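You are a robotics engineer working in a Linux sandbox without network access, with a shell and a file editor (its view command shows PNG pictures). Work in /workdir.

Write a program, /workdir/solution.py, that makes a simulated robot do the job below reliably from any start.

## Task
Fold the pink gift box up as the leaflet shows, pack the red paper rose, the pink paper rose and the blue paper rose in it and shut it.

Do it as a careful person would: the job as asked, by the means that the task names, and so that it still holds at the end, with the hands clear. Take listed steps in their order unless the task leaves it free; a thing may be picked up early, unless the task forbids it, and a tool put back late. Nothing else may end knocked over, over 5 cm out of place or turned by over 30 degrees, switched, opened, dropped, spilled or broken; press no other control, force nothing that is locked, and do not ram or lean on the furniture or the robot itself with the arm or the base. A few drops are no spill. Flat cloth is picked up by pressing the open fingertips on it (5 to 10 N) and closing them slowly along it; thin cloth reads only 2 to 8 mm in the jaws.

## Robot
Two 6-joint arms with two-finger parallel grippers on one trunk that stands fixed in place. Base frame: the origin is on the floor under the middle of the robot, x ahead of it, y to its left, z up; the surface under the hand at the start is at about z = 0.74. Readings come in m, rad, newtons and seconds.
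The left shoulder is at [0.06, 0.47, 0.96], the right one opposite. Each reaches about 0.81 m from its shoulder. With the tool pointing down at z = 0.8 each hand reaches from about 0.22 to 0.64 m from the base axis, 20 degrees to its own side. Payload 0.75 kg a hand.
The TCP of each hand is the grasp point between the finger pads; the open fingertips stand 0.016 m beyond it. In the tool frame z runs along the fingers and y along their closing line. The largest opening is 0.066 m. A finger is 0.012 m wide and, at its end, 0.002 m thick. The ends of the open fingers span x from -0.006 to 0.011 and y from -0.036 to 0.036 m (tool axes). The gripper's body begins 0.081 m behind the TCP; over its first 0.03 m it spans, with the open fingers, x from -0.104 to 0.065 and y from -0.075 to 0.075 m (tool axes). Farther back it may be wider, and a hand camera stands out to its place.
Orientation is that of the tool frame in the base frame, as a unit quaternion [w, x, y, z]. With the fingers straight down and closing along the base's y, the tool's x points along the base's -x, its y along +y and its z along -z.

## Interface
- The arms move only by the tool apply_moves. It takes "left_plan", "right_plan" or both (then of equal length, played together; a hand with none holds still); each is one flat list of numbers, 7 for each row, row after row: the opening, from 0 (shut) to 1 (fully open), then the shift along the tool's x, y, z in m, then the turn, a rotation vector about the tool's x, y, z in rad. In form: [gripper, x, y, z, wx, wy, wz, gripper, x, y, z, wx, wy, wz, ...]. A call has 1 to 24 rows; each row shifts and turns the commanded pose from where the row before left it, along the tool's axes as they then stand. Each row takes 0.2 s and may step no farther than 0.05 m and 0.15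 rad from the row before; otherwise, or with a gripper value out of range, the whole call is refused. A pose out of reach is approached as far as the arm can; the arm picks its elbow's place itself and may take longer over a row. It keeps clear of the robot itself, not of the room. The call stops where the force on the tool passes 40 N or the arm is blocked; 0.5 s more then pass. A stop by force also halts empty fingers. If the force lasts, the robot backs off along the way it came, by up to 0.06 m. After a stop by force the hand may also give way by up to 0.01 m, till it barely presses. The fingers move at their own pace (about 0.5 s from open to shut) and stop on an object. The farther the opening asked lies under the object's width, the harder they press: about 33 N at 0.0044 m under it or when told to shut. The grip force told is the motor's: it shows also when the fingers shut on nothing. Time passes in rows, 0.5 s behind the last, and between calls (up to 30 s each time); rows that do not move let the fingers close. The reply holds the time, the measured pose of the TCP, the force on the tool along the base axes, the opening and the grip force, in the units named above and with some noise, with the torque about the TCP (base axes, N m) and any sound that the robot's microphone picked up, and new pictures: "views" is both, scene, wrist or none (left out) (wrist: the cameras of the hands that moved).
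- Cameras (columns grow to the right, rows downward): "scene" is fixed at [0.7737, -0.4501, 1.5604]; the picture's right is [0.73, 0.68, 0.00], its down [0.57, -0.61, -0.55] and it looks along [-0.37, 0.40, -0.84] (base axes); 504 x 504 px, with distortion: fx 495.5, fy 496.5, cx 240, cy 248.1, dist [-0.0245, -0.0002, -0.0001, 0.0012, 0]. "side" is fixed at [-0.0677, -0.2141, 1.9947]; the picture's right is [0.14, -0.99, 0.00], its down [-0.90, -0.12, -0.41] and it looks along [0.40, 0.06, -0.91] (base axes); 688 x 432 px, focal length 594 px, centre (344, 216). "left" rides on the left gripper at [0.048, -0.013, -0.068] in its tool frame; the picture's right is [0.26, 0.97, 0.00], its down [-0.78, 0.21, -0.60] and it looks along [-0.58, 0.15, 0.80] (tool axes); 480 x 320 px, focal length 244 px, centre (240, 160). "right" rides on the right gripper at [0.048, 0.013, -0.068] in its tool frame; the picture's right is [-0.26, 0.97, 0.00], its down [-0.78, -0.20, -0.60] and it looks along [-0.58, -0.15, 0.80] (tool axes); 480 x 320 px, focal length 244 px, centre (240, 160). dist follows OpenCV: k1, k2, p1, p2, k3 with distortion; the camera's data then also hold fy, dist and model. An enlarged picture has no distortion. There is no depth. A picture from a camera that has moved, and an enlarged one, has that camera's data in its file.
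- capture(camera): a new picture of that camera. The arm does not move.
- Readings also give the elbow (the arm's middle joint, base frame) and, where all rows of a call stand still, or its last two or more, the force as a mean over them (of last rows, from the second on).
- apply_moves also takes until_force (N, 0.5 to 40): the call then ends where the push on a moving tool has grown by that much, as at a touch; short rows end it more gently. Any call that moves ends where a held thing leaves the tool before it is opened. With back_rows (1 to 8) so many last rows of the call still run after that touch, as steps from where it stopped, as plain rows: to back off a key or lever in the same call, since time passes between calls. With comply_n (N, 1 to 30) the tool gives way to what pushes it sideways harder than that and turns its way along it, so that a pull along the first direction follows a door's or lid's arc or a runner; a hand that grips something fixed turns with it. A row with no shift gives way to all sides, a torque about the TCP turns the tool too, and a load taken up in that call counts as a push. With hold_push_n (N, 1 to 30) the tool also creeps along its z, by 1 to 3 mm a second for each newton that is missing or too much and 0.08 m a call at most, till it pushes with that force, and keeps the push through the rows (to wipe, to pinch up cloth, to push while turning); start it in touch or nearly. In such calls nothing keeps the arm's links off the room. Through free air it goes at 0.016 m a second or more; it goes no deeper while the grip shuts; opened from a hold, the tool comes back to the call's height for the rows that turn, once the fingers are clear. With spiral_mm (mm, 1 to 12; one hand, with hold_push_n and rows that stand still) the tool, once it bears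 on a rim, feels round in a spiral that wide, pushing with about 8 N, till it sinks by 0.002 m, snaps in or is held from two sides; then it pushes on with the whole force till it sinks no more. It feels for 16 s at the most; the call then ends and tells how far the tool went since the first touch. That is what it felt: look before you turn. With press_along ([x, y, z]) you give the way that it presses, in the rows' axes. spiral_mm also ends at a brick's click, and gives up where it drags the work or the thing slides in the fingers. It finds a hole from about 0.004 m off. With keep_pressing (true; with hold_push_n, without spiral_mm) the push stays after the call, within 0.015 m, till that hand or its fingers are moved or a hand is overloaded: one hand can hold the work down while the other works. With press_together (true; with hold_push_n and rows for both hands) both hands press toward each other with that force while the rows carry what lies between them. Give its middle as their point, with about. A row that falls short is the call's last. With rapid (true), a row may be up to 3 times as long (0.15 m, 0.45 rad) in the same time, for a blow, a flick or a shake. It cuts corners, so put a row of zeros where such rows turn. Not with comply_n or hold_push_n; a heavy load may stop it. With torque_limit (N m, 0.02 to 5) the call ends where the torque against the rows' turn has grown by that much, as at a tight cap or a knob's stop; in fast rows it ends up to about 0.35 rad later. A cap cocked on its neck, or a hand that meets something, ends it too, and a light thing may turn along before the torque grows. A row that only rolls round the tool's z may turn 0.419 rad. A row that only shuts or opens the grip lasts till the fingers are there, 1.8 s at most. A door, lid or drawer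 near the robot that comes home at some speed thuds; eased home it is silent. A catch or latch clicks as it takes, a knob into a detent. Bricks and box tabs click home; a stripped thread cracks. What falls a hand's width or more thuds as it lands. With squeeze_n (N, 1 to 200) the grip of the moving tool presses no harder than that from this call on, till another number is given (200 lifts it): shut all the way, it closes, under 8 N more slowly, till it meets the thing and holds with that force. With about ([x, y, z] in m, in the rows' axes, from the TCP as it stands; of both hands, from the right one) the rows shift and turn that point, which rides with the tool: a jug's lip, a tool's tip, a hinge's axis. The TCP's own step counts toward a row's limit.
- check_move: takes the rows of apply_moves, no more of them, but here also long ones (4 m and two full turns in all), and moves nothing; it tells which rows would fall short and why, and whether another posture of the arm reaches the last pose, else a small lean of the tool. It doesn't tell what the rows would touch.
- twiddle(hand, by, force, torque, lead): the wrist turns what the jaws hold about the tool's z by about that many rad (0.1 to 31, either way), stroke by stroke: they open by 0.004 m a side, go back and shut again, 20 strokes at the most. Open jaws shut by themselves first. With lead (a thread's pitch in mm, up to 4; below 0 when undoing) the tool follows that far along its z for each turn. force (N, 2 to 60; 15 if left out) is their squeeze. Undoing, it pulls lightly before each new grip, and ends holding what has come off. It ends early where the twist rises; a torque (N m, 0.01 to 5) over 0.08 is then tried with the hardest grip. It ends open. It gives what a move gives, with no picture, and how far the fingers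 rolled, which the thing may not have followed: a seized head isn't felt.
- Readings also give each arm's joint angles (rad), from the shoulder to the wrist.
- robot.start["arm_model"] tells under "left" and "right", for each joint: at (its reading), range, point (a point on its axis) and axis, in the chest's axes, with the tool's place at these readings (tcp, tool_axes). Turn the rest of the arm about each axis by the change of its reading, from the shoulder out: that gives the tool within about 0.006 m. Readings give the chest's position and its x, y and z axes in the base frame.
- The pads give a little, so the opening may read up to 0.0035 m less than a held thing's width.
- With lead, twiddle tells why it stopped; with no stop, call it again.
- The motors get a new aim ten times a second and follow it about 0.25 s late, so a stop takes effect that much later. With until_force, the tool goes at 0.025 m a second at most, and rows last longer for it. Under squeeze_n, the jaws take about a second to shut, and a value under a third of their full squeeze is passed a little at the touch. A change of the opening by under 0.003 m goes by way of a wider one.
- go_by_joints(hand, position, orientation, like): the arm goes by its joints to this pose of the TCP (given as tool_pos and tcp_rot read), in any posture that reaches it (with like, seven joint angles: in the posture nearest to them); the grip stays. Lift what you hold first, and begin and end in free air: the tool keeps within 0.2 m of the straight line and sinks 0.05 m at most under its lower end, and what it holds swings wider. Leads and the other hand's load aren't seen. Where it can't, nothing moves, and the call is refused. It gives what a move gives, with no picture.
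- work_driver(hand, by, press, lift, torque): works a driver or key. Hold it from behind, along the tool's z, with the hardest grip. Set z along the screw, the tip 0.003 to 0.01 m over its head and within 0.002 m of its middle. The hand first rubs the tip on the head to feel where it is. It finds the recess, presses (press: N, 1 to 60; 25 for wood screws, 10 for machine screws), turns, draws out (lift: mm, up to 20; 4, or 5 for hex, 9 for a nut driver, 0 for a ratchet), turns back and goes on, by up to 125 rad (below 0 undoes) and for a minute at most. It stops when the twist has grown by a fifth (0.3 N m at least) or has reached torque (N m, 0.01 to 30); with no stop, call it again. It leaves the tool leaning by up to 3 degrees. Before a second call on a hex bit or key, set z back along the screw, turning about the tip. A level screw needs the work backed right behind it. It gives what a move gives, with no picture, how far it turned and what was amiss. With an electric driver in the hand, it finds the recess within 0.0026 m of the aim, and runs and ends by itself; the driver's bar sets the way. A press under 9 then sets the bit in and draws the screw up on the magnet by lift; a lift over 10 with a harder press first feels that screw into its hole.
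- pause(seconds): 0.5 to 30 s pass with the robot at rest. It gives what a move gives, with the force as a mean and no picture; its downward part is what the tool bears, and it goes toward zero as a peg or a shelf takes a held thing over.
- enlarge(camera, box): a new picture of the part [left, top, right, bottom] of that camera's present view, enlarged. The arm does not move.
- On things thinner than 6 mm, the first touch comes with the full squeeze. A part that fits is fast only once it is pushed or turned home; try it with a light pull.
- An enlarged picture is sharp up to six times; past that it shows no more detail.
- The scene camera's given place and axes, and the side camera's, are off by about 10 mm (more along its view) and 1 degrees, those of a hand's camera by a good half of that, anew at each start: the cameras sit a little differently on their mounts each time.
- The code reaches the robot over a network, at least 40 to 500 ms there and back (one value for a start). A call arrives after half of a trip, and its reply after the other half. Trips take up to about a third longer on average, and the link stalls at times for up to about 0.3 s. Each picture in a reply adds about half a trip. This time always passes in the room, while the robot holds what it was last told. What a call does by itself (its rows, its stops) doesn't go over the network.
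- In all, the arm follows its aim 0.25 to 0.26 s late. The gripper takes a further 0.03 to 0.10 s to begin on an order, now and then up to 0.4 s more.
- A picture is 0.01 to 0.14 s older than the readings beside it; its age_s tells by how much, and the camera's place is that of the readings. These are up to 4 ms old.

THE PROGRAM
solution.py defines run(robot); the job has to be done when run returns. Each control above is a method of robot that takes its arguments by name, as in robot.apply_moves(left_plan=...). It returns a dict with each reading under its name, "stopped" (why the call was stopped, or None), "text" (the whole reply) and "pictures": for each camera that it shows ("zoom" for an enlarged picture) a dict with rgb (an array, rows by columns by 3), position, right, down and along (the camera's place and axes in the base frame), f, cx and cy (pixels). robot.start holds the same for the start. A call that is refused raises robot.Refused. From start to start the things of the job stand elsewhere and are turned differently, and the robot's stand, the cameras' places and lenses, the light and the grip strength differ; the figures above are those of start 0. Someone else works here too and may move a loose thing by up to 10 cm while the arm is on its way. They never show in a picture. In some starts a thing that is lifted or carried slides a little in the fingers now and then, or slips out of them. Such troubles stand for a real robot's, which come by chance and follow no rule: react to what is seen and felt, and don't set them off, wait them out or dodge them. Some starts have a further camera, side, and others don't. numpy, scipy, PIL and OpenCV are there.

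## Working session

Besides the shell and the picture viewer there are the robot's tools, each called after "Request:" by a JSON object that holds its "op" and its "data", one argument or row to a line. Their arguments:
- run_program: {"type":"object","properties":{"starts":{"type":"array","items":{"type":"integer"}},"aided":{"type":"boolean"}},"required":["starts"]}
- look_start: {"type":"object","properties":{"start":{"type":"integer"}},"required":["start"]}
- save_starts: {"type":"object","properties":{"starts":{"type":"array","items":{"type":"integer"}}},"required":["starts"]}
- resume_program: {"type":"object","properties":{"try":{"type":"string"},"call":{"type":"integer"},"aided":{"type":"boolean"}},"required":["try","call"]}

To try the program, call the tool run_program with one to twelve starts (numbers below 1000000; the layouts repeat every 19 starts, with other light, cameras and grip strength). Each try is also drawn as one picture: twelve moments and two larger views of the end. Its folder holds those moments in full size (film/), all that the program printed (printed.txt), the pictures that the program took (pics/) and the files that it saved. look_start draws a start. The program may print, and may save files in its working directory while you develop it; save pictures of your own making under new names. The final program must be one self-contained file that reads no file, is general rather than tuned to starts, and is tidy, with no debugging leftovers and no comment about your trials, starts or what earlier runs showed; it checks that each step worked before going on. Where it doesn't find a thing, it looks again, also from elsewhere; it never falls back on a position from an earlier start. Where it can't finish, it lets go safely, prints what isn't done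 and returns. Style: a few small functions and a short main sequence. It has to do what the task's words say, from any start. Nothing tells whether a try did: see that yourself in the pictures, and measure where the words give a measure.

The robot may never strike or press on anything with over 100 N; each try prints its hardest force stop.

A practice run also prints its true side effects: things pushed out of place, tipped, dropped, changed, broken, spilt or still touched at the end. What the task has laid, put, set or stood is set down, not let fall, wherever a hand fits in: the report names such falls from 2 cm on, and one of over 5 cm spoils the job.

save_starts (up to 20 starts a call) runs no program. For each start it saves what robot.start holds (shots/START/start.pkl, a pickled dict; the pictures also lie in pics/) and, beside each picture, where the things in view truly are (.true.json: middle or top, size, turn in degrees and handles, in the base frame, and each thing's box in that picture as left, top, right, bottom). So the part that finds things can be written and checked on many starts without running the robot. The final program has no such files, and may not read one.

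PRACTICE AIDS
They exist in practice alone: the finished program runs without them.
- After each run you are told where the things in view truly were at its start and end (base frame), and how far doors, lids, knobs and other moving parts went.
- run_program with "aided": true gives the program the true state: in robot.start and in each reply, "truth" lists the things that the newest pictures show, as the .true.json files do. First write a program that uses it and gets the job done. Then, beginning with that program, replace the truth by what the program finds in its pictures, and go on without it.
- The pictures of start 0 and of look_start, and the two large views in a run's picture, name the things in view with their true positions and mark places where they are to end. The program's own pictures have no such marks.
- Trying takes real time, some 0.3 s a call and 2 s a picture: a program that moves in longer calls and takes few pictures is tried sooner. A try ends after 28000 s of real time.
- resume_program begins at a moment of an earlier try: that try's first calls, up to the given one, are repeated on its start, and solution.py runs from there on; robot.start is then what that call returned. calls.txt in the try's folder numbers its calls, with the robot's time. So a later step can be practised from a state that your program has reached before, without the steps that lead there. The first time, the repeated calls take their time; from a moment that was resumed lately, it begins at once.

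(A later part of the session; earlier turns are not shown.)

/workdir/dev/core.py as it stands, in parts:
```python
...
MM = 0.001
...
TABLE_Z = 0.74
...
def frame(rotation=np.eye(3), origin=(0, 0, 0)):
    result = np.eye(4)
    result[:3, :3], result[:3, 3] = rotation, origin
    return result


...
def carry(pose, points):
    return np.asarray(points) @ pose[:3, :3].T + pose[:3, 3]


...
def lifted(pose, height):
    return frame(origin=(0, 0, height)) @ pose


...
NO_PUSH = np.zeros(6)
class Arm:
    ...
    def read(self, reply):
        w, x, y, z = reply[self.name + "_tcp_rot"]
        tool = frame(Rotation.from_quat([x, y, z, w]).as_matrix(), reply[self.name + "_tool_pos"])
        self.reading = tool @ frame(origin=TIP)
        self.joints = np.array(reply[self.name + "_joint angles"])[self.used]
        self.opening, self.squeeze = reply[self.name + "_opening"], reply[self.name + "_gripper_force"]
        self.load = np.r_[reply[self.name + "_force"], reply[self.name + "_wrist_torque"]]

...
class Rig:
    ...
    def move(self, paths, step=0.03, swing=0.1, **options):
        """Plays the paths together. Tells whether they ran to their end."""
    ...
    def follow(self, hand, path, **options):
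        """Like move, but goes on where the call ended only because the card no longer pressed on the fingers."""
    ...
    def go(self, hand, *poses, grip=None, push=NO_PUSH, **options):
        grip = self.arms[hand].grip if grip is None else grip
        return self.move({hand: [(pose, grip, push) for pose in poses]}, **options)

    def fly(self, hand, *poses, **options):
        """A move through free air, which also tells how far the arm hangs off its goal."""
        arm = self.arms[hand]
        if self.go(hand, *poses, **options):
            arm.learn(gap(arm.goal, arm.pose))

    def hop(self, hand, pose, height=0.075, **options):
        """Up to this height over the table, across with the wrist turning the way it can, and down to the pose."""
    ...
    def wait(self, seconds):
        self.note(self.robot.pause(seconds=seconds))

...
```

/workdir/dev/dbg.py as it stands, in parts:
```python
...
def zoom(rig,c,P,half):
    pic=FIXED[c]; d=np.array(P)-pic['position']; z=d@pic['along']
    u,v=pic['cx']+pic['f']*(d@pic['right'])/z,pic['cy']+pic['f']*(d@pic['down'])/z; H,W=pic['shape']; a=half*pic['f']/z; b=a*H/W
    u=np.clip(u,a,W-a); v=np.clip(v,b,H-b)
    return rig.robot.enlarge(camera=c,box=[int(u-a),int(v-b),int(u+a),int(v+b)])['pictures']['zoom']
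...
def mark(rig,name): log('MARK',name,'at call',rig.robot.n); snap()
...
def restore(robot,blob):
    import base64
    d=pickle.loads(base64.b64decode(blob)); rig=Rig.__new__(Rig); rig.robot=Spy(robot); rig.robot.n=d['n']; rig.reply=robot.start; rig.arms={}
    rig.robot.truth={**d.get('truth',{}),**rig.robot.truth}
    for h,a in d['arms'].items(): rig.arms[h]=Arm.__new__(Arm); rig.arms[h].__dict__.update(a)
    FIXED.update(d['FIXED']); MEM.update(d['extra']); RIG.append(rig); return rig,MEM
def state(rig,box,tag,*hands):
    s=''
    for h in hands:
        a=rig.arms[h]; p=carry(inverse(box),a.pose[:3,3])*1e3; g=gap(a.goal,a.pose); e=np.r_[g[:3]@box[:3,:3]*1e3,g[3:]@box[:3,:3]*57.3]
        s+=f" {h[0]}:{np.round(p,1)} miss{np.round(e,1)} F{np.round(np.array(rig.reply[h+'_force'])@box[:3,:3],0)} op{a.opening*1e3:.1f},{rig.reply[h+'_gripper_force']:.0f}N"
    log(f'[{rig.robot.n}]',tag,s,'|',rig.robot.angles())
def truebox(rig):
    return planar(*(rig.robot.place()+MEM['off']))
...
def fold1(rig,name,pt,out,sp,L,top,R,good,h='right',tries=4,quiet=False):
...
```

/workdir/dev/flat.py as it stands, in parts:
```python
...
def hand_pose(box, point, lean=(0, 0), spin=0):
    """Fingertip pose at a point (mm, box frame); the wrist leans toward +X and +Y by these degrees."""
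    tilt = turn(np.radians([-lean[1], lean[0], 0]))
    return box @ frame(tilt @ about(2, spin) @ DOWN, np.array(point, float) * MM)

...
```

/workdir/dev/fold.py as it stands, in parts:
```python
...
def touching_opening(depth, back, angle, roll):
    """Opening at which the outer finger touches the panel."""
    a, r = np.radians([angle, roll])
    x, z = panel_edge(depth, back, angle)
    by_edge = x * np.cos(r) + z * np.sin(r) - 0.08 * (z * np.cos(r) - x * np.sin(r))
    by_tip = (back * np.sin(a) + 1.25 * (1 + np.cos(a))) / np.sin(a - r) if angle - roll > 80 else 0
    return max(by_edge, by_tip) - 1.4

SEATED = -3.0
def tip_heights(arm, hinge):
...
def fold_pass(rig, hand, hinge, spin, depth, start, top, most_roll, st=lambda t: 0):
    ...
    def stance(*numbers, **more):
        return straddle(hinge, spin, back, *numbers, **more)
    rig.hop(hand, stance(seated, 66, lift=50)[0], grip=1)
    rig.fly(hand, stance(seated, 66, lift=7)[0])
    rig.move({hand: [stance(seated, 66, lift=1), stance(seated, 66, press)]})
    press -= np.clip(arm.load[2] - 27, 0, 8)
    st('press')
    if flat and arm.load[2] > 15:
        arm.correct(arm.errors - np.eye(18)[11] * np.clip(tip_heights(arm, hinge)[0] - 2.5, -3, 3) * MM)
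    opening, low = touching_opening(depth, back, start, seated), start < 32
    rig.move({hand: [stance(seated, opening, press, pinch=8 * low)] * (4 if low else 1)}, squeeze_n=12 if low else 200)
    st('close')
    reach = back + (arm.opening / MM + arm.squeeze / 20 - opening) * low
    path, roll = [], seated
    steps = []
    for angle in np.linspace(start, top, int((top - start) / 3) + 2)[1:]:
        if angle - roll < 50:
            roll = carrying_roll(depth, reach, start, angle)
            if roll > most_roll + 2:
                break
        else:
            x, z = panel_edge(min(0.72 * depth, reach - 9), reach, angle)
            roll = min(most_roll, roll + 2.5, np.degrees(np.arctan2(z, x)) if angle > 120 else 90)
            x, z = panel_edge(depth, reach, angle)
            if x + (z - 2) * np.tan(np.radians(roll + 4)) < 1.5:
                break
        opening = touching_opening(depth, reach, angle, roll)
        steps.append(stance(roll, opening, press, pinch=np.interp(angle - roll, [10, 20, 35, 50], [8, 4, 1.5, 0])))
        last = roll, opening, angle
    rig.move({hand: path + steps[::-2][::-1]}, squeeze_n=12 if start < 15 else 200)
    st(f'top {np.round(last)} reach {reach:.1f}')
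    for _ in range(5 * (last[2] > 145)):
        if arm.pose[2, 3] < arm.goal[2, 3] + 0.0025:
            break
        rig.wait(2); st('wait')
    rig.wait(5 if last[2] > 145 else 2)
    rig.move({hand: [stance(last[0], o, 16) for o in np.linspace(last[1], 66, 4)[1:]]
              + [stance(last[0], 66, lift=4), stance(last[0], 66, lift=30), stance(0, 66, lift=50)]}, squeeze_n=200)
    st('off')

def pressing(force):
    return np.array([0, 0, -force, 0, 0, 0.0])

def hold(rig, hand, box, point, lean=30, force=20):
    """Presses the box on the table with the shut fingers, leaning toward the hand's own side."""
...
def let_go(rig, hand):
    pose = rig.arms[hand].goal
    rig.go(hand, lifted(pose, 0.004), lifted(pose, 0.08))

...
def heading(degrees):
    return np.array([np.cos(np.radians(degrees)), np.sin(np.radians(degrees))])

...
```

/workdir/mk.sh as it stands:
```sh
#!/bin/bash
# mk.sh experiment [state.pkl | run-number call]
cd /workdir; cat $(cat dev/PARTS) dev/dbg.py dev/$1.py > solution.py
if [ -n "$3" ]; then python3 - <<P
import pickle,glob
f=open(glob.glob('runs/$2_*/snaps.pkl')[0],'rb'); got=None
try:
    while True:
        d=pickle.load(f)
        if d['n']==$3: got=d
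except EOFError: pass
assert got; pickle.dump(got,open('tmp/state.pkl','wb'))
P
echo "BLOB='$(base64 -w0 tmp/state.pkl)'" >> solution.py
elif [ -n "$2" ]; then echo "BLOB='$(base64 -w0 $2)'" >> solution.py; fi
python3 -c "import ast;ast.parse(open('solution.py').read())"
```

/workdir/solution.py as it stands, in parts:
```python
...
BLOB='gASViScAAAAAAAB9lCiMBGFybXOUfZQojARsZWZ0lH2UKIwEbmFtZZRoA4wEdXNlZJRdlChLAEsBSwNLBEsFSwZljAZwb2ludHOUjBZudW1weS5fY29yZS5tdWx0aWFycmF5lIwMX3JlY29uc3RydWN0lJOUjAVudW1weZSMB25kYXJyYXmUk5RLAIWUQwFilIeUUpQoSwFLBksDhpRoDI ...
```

```bash
cd /workdir
python3 - <<'E'
s=open('dev/fold.py').read()
a=s.index("    opening, low = touching_opening"); b=s.index("    steps = []\n")
s=s[:a]+'''    felt = opening = touching_opening(depth, back, start, seated)
    for roll in (seated, -2.0, -1.9, -1.2, -0.4) if start < 8 else [seated] * (3 if start < 24 else 1):
        rig.move({hand: [stance(roll, felt, press, pinch=np.interp(start, [8, 24, 35], [4, 2.5, 0]))]})
        felt = arm.opening / MM + arm.squeeze / 20
        st(f'close {roll}')
    reach, path = back + (felt - opening) * (start < 24), []
'''+s[b:]
s=s.replace("pinch=np.interp(angle - roll, [10, 20, 35, 50], [8, 4, 1.5, 0])","pinch=np.interp(angle - roll, [15, 25, 35, 50], [4, 3.3, 1.5, 0])")
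s=s.replace("rig.move({hand: path + steps[::-2][::-1]}, squeeze_n=12 if start < 15 else 200)","rig.follow(hand, path + steps[::-2][::-1])")
s=s.replace('''    rig.move({hand: [stance(last[0], o, 16) for o in np.linspace(last[1], 66, 4)[1:]]
              + [stance(last[0], 66, lift=4), stance(last[0], 66, lift=30), stance(0, 66, lift=50)]}, squeeze_n=200)''','''    rig.follow(hand, [stance(last[0], o, 12) for o in np.linspace(last[1], 66, 4)[1:]]
               + [stance(last[0], 66, lift=4), stance(last[0], 66, lift=30), stance(0, 66, lift=50)])''')
s=s.replace("SEATED = -3.0","SEATED = -2.6")
s+='''
def lid_point(wall, lid, along, out=1.25):
    """(Y, Z) on the lid, this far from its crease; the angles are those of the back wall and the lid."""
    return ([76.5, 1.25] + 43.5 * heading(wall) + along * heading(wall + lid) + out * heading(wall + lid - 90)) * [-1, 1]

def lift_lid(rig, box, flap, st):
    def pinching(wall, opening=0):
        grip = lid_point(wall, 0, 142.7, 0) + 16 * heading(180 - wall - flap)
        return hand_pose(box, (0, *grip), (0, min(wall + flap - 88, 48))), opening / 66, NO_PUSH
    rig.hop("right", lifted(pinching(0)[0], 0.04), grip=0.4)
    rig.fly("right", pinching(0)[0])
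    rig.move({"right": [pinching(0)]}); st('pinch')
    rig.follow("right", [pinching(wall) for wall in range(5, 46, 5)]); st('45')
    rig.wait(5)
    rig.follow("right", [pinching(wall) for wall in (38, 31, 25)] + [pinching(24, 30)])
    pose = rig.arms["right"].goal
    rig.go("right", pose @ frame(origin=(0, 0, -0.04))); st('off')

def pushing_lid(box, slope, off=0, forward=0):
    wall = min(slope - 5, 90)
    lean = np.interp(slope, [25, 90, 150, 180], [-48, -25, -20, -10])
    corner = lid_point(wall, slope - wall, 142.7, 1.25 + off)
    tip = corner + 18 * heading(-max(slope, 105 + lean)) + [forward - 5, 0]
    return hand_pose(box, (-20, *tip), (0, lean), 90), 0, NO_PUSH

def push_lid(rig, box, start, end, st):
    first = pushing_lid(box, start)[0]
    behind = frame(origin=-box[:3, 1] * 0.025) @ first
    rig.hop("right", behind, first[2, 3] - TABLE_Z + 0.08, grip=0)
    for slopes in np.array_split(np.arange(start, end + 1, 6), 3):
        rig.follow("right", [pushing_lid(box, slope) for slope in slopes]); st(f'lid {slopes[-1]}')
'''
open('dev/fold.py','w').write(s)
E
cat > dev/e20.py <<'E'
def run(robot):
    rig,ex=restore(robot,BLOB); T=rig.robot.truth
    fold1(rig,'left lid wing',(68,-203),0,90,34.4,160,30,90,'right',1,True)
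    box=truebox(rig)
    def st(t):
        zoom(rig,'scene',carry(box,[0,-.06,.08]),0.22); rig.wait(.5); state(rig,box,t,'right')
    hold(rig,'left',box,(0,-30),30); mark(rig,'held')
    lift_lid(rig,box,101,st); mark(rig,'lifted')
    push_lid(rig,box,T['back wall']['now']+T['lid']['now'],100,st); rig.wait(5)
    rig.move({'right':[pushing_lid(box,s) for s in (90,75,60,50)]+[pushing_lid(box,50,20)]}); st('back')
    let_go(rig,'left'); mark(rig,'wall up')
    box=truebox(rig)
    def at(h): return hand_pose(box,(45,74,h),(0,35),90)
    rig.hop('left',at(70),.09); rig.fly('left',at(53)); rig.move({'left':[(at(47),0,NO_PUSH),(at(47),0,pressing(20))]}); state(rig,box,'hold','left'); mark(rig,'top held')
    for slopes in ((50,60,70,80,90),(100,110,120,130),(138,144,150,156)):
        rig.follow('right',[pushing_lid(box,s) for s in slopes]); st(f'lid {slopes[-1]}')
    rig.go('left',at(49),hand_pose(box,(45,110,70),(0,35),90),hand_pose(box,(45,160,100),(0,20),90)); st('left off'); mark(rig,'left off')
    for s in (162,168,174,180):
        rig.follow('right',[pushing_lid(box,s)]); st(f'lid {s}')
    p=pushing_lid(box,180,0,5)[0]
    rig.go('right',p,push=pressing(10)); st('press')
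    rig.wait(5)
    rig.go('right',lifted(p,.005),lifted(p,.1)); st('off')
    rig.wait(10); st('later')
E
./mk.sh e20 053 484; python3 dry.py 1 2>&1 | tail -3
```

```text
dry ok
```

```bash
cd /workdir && ls dev && wc -l dev/*.py | tail -40
```

```text
PARTS
cal1.py
cal2.py
core.py
dbg.py
e1.py
e10.py
e11.py
e12.py
e13.py
e14.py
e15.py
e16.py
e17.py
e18.py
e19.py
e2.py
e20.py
e3.py
e4.py
e5.py
e6.py
e7.py
e8.py
e9.py
fing.py
flat.py
fold.py
kin0.py
lib.py
ortho.py
t1.py
t2.py
vis0.py
vision.py
   24 dev/cal1.py
   30 dev/cal2.py
  289 dev/core.py
   83 dev/dbg.py
    8 dev/e1.py
   12 dev/e10.py
   10 dev/e11.py
   13 dev/e12.py
   12 dev/e13.py
    4 dev/e14.py
   29 dev/e15.py
   10 dev/e16.py
   40 dev/e17.py
   24 dev/e18.py
    5 dev/e19.py
   22 dev/e2.py
   24 dev/e20.py
   18 dev/e3.py
   27 dev/e4.py
   18 dev/e5.py
   14 dev/e6.py
   29 dev/e7.py
   16 dev/e8.py
   16 dev/e9.py
   54 dev/fing.py
   98 dev/flat.py
  248 dev/fold.py
   10 dev/kin0.py
   64 dev/lib.py
   21 dev/ortho.py
   19 dev/t1.py
   21 dev/t2.py
   54 dev/vis0.py
  123 dev/vision.py
 1489 total
```

```bash
cd /workdir && cat dev/core.py
```

```text
"""Folds the pink gift box as its leaflet shows, packs the three paper roses and shuts it."""
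import re
from copy import copy

import cv2
import numpy as np
from scipy.ndimage import map_coordinates
from scipy.optimize import least_squares
from scipy.spatial.transform import Rotation

MM = 0.001
HANDS = ("left", "right")
TABLE_Z = 0.74
FULL_OPENING = 0.066
TIP = np.array([3.2, 0.0, 16.0]) * MM     # middle of the shut fingertips, tool frame
DOWN = np.diag([-1.0, 1.0, -1.0])         # the tool's axes with the fingers straight down


class Failed(Exception):
    """A step could not be done."""


# ---------------------------------------------------------------- geometry

def turn(vector):
    """Rotation matrix of a rotation vector."""
    return cv2.Rodrigues(np.asarray(vector, float))[0]


def turn_vector(matrix):
    return Rotation.from_matrix(matrix).as_rotvec()


def about(axis, degrees):
    """Rotation matrix about x, y or z (0, 1, 2)."""
    return turn(np.eye(3)[axis] * np.radians(degrees))


def frame(rotation=np.eye(3), origin=(0, 0, 0)):
    result = np.eye(4)
    result[:3, :3], result[:3, 3] = rotation, origin
    return result


def twist(six):
    return frame(turn(six[:3]), six[3:])


def pivot(point, vector):
    """Frame that turns about an axis through a point."""
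    rotation = turn(vector)
    return frame(rotation, point - rotation @ point)


def inverse(pose):
    return frame(pose[:3, :3].T, -pose[:3, :3].T @ pose[:3, 3])


def carry(pose, points):
    return np.asarray(points) @ pose[:3, :3].T + pose[:3, 3]


def unit(vectors):
    vectors = np.asarray(vectors, float)
    return vectors / (np.linalg.norm(vectors, axis=-1, keepdims=True) + 1e-12)


def gap(start, end):
    """Shift and turn (base axes) that lead from one pose to another."""
    return np.r_[end[:3, 3] - start[:3, 3], turn_vector(end[:3, :3] @ start[:3, :3].T)]


def camera_frame(picture):
    axes = Rotation.from_matrix(np.c_[picture["right"], picture["down"], picture["along"]])
    return frame(axes.as_matrix(), picture["position"])


def lifted(pose, height):
    return frame(origin=(0, 0, height)) @ pose


def nudged(pose, six):
    return frame(turn(six[3:]) @ pose[:3, :3], pose[:3, 3] + six[:3])


# ---------------------------------------------------------------- arms

STIFFNESS = np.array([50.0, 320, 240, 45, 110, 20])          # of the joints, N m per rad
STICTION = np.array([2.5, 12, 5.5, 3, 5, 3]) * 1e-3          # by how much a moving joint trails, rad
NO_PUSH = np.zeros(6)


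class Arm:
    """Kinematics of one arm. Its poses are those of the point between the fingertips."""

    def __init__(self, start, name):
        model = start["arm_model"][name]
        self.name = name
        self.used = [i for i, (low, high) in enumerate(model["range"]) if high > low]
        chest = np.array(start["chest position"])
        self.points = np.array(model["point"])[self.used] + chest
        self.axes = unit(np.array(model["axis"])[self.used])
        self.zero = np.array(model["at"])[self.used]
        self.limits = np.array(model["range"])[self.used] + [0.06, -0.06]
        axes = Rotation.from_matrix(np.array(model["tool_axes"]).T).as_matrix()
        self.home = frame(axes, model["tcp"] + chest) @ frame(origin=TIP)
        self.errors = np.zeros(18)      # of the joints' zeros, the arm's foot and the camera's mount
        self.read(start)
        self.rest()
        self.aim = frame(DOWN, self.reading[:3, 3])
        self.camera = inverse(self.reading) @ camera_frame(start["pictures"][name])
        self.grip = min(1.0, self.opening / FULL_OPENING)

    def read(self, reply):
        w, x, y, z = reply[self.name + "_tcp_rot"]
        tool = frame(Rotation.from_quat([x, y, z, w]).as_matrix(), reply[self.name + "_tool_pos"])
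        self.reading = tool @ frame(origin=TIP)
        self.joints = np.array(reply[self.name + "_joint angles"])[self.used]
        self.opening, self.squeeze = reply[self.name + "_opening"], reply[self.name + "_gripper_force"]
        self.load = np.r_[reply[self.name + "_force"], reply[self.name + "_wrist_torque"]]

    def rest(self):
        """The commanded pose has become the measured one."""
        self.aim, self.goal, self.push = self.reading, self.pose, NO_PUSH
        self.planned, self.heading, self.trim = self.solve(self.reading, self.joints), np.zeros(6), np.zeros(6)

    def learn(self, miss):
        """Later moves make up for this miss (shift and turn from the goal)."""
        self.trim = self.trim - miss
        self.goal = nudged(self.goal, miss)
        self.planned = self.reach(self.goal, self.planned)[1]

    def correct(self, errors):
        self.errors = errors
        self.goal = self.correction(self.planned) @ self.forward(self.planned)[0]

    def links(self, joints):
        result = [np.eye(4)]
        for point, axis, angle in zip(self.points, self.axes, joints - self.zero):
            result.append(result[-1] @ pivot(point, axis * angle))
        return result

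    def correction(self, joints, errors=None):
        """Frame that takes what is read at these joint angles to where it truly is."""
        errors = self.errors if errors is None else errors
        foot = frame(origin=self.points[1]) @ twist(errors[6:12]) @ frame(origin=-self.points[1])
        return foot @ self.links(joints + errors[:6])[-1] @ inverse(self.links(joints)[-1])

    @property
    def pose(self):
        return self.correction(self.joints) @ self.reading

    def forward(self, joints):
        """The pose at these joint angles, and its slope."""
        links = self.links(joints)
        pose = links[-1] @ self.home
        axes = np.array([link[:3, :3] @ axis for link, axis in zip(links, self.axes)])
        points = np.array([carry(link, point) for link, point in zip(links, self.points)])
        return pose, np.c_[np.cross(axes, pose[:3, 3] - points), axes].T

    def solve(self, pose, joints):
        """Joint angles near the given ones at which the arm reads this pose, or None."""
        for _ in range(40):
            now, slope = self.forward(joints)
            miss = gap(now, pose)
            if np.abs(miss).max() < 1e-4:
                return joints
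            step = np.linalg.solve(slope.T @ slope + 1e-5 * np.eye(6), slope.T @ miss)
            joints = np.clip(joints + step / max(1, np.abs(step).max() / 0.3), *self.limits.T)
        return None

    def reach(self, pose, joints):
        """What the arm reads at a true pose, and its joint angles there."""
        for _ in range(2):
            reading = inverse(self.correction(joints)) @ pose
            joints = self.solve(reading, joints)
            if joints is None:
                raise Failed(f"the {self.name} arm does not reach {np.round(pose[:3, 3], 3)}")
        return reading, joints

    def row(self, pose, grip, push):
        """Plans a row to a true pose, allowing for the joints' friction and for how they give under the push."""
        reading, joints = self.reach(pose, self.planned)
        change = 0.6 if push[2] < -15 else 2
        self.heading = np.clip(self.heading + np.clip((joints - self.planned) / 0.002, -change, change), -1, 1)
        slope = self.forward(joints)[1]
        friction = np.linalg.solve(slope @ slope.T + 1e-6 * np.eye(6), slope @ (STICTION * STIFFNESS * self.heading))
        friction[2] *= np.clip(1 + push[2] / 15, 0, 1)
        aim = nudged(reading, slope @ (slope.T @ (friction + push) / STIFFNESS) + self.trim)
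        move = frame(origin=TIP) @ inverse(self.aim) @ aim @ frame(origin=-TIP)
        self.aim, self.goal, self.grip, self.push, self.planned = aim, pose, grip, push, joints
        return [grip, *move[:3, 3], *turn_vector(move[:3, :3])]


class Rig:
    """Moves the arms along true poses and takes pictures with true camera poses."""

    def __init__(self, robot):
        self.robot = robot
        self.arms = {hand: Arm(robot.start, hand) for hand in HANDS}
        self.reply = robot.start

    def note(self, reply):
        self.reply = reply
        for arm in self.arms.values():
            arm.read(reply)

    def rows(self, paths, step, swing):
        """Cuts paths of (pose, grip, push) into rows, each with the arm's state after it and its leg of the path."""
        arms = {hand: copy(self.arms[hand]) for hand in paths}
        rows = {hand: [] for hand in paths}
        for leg, goals in enumerate(zip(*paths.values())):
            starts = [copy(arm) for arm in arms.values()]
            ways = [gap(start.goal, goal[0]) for start, goal in zip(starts, goals)]
            count = int(max(max(np.linalg.norm(way[:3]) / step, np.linalg.norm(way[3:]) / swing,
                                np.linalg.norm(goal[2][:3] - start.push[:3]) / 8)
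                            for start, way, goal in zip(starts, ways, goals)) + 0.95) or 1
            for hand, start, way, (_, grip, push) in zip(paths, starts, ways, goals):
                for share in np.arange(1, count + 1) / count:
                    row = arms[hand].row(nudged(start.goal, way * share), start.grip + (grip - start.grip) * share,
                                         start.push + (push - start.push) * share)
                    rows[hand].append((row, copy(arms[hand]), leg))
        if any(arm.grip != self.arms[hand].grip for hand, arm in arms.items()):
            for hand, arm in arms.items():      # the fingers are quicker than the arm: they wait a row
                rows[hand].append(([0.0] * 7, arm, leg))
                grips = [self.arms[hand].grip] + [state.grip for _, state, _ in rows[hand]]
                rows[hand] = [([grip, *row[1:]], *rest) for grip, (row, *rest) in zip(grips, rows[hand])]
        return rows

    def move(self, paths, step=0.03, swing=0.1, **options):
        """Plays the paths together. Tells whether they ran to their end."""
        rows = self.rows(paths, step, swing)
        for first in range(0, len(next(iter(rows.values()))), 24):
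            parts = {hand: rows[hand][first:first + 24] for hand in rows}
            plans = {hand + "_plan": [float(x) for row, *_ in part for x in row] for hand, part in parts.items()}
            reply = self.robot.apply_moves(**plans, **options)
            short = re.search(r"out of reach.*?row (\d+)", reply["text"])
            stop = re.search(r"in row (\d+)", reply["stopped"] or "") or short
            for hand, part in parts.items():
                row, state, self.leg = part[min(int(stop[1]), len(part)) - 1 if stop else -1]
                vars(self.arms[hand]).update(vars(state), grip=row[0])
            self.note(reply)
            for hand in parts if reply["stopped"] else ():
                self.arms[hand].rest()
            if reply["stopped"] or short:
                return False
        return True

    def follow(self, hand, path, **options):
        """Like move, but goes on where the call ended only because the card no longer pressed on the fingers."""
        for _ in range(5):
            if self.move({hand: path}, **options):
                return True
            if "left the tool" not in (self.reply["stopped"] or ""):
                break
            path = path[self.leg:]
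        return False

    def go(self, hand, *poses, grip=None, push=NO_PUSH, **options):
        grip = self.arms[hand].grip if grip is None else grip
        return self.move({hand: [(pose, grip, push) for pose in poses]}, **options)

    def fly(self, hand, *poses, **options):
        """A move through free air, which also tells how far the arm hangs off its goal."""
        arm = self.arms[hand]
        if self.go(hand, *poses, **options):
            arm.learn(gap(arm.goal, arm.pose))

    def hop(self, hand, pose, height=0.075, **options):
        """Up to this height over the table, across with the wrist turning the way it can, and down to the pose."""
        arm = self.arms[hand]
        start, end = (lifted(p, max(0, TABLE_Z + height - p[2, 3])) for p in (arm.goal, pose))
        joints = arm.reach(end, arm.planned * [1, 1, 1, 0, 1, 0])[1]
        middle = frame(arm.forward((arm.planned + joints) / 2)[0][:3, :3], (start[:3, 3] + end[:3, 3]) / 2)
        if abs(joints[5] - arm.planned[5]) > 2:
            self.fly(hand, start, middle, end, **options)
        elif np.abs(gap(start, end)[:2]).max() > 0.02:
            self.fly(hand, start, end, **options)
        if np.abs(gap(arm.goal, pose)).max() > 0.002:
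            self.fly(hand, pose, **options)

    def wait(self, seconds):
        self.note(self.robot.pause(seconds=seconds))

    def look(self, camera):
        if camera in HANDS:
            self.wait(0.6)
        picture = self.robot.capture(camera=camera)["pictures"][camera]
        return View(picture, self.arms.get(camera))
```

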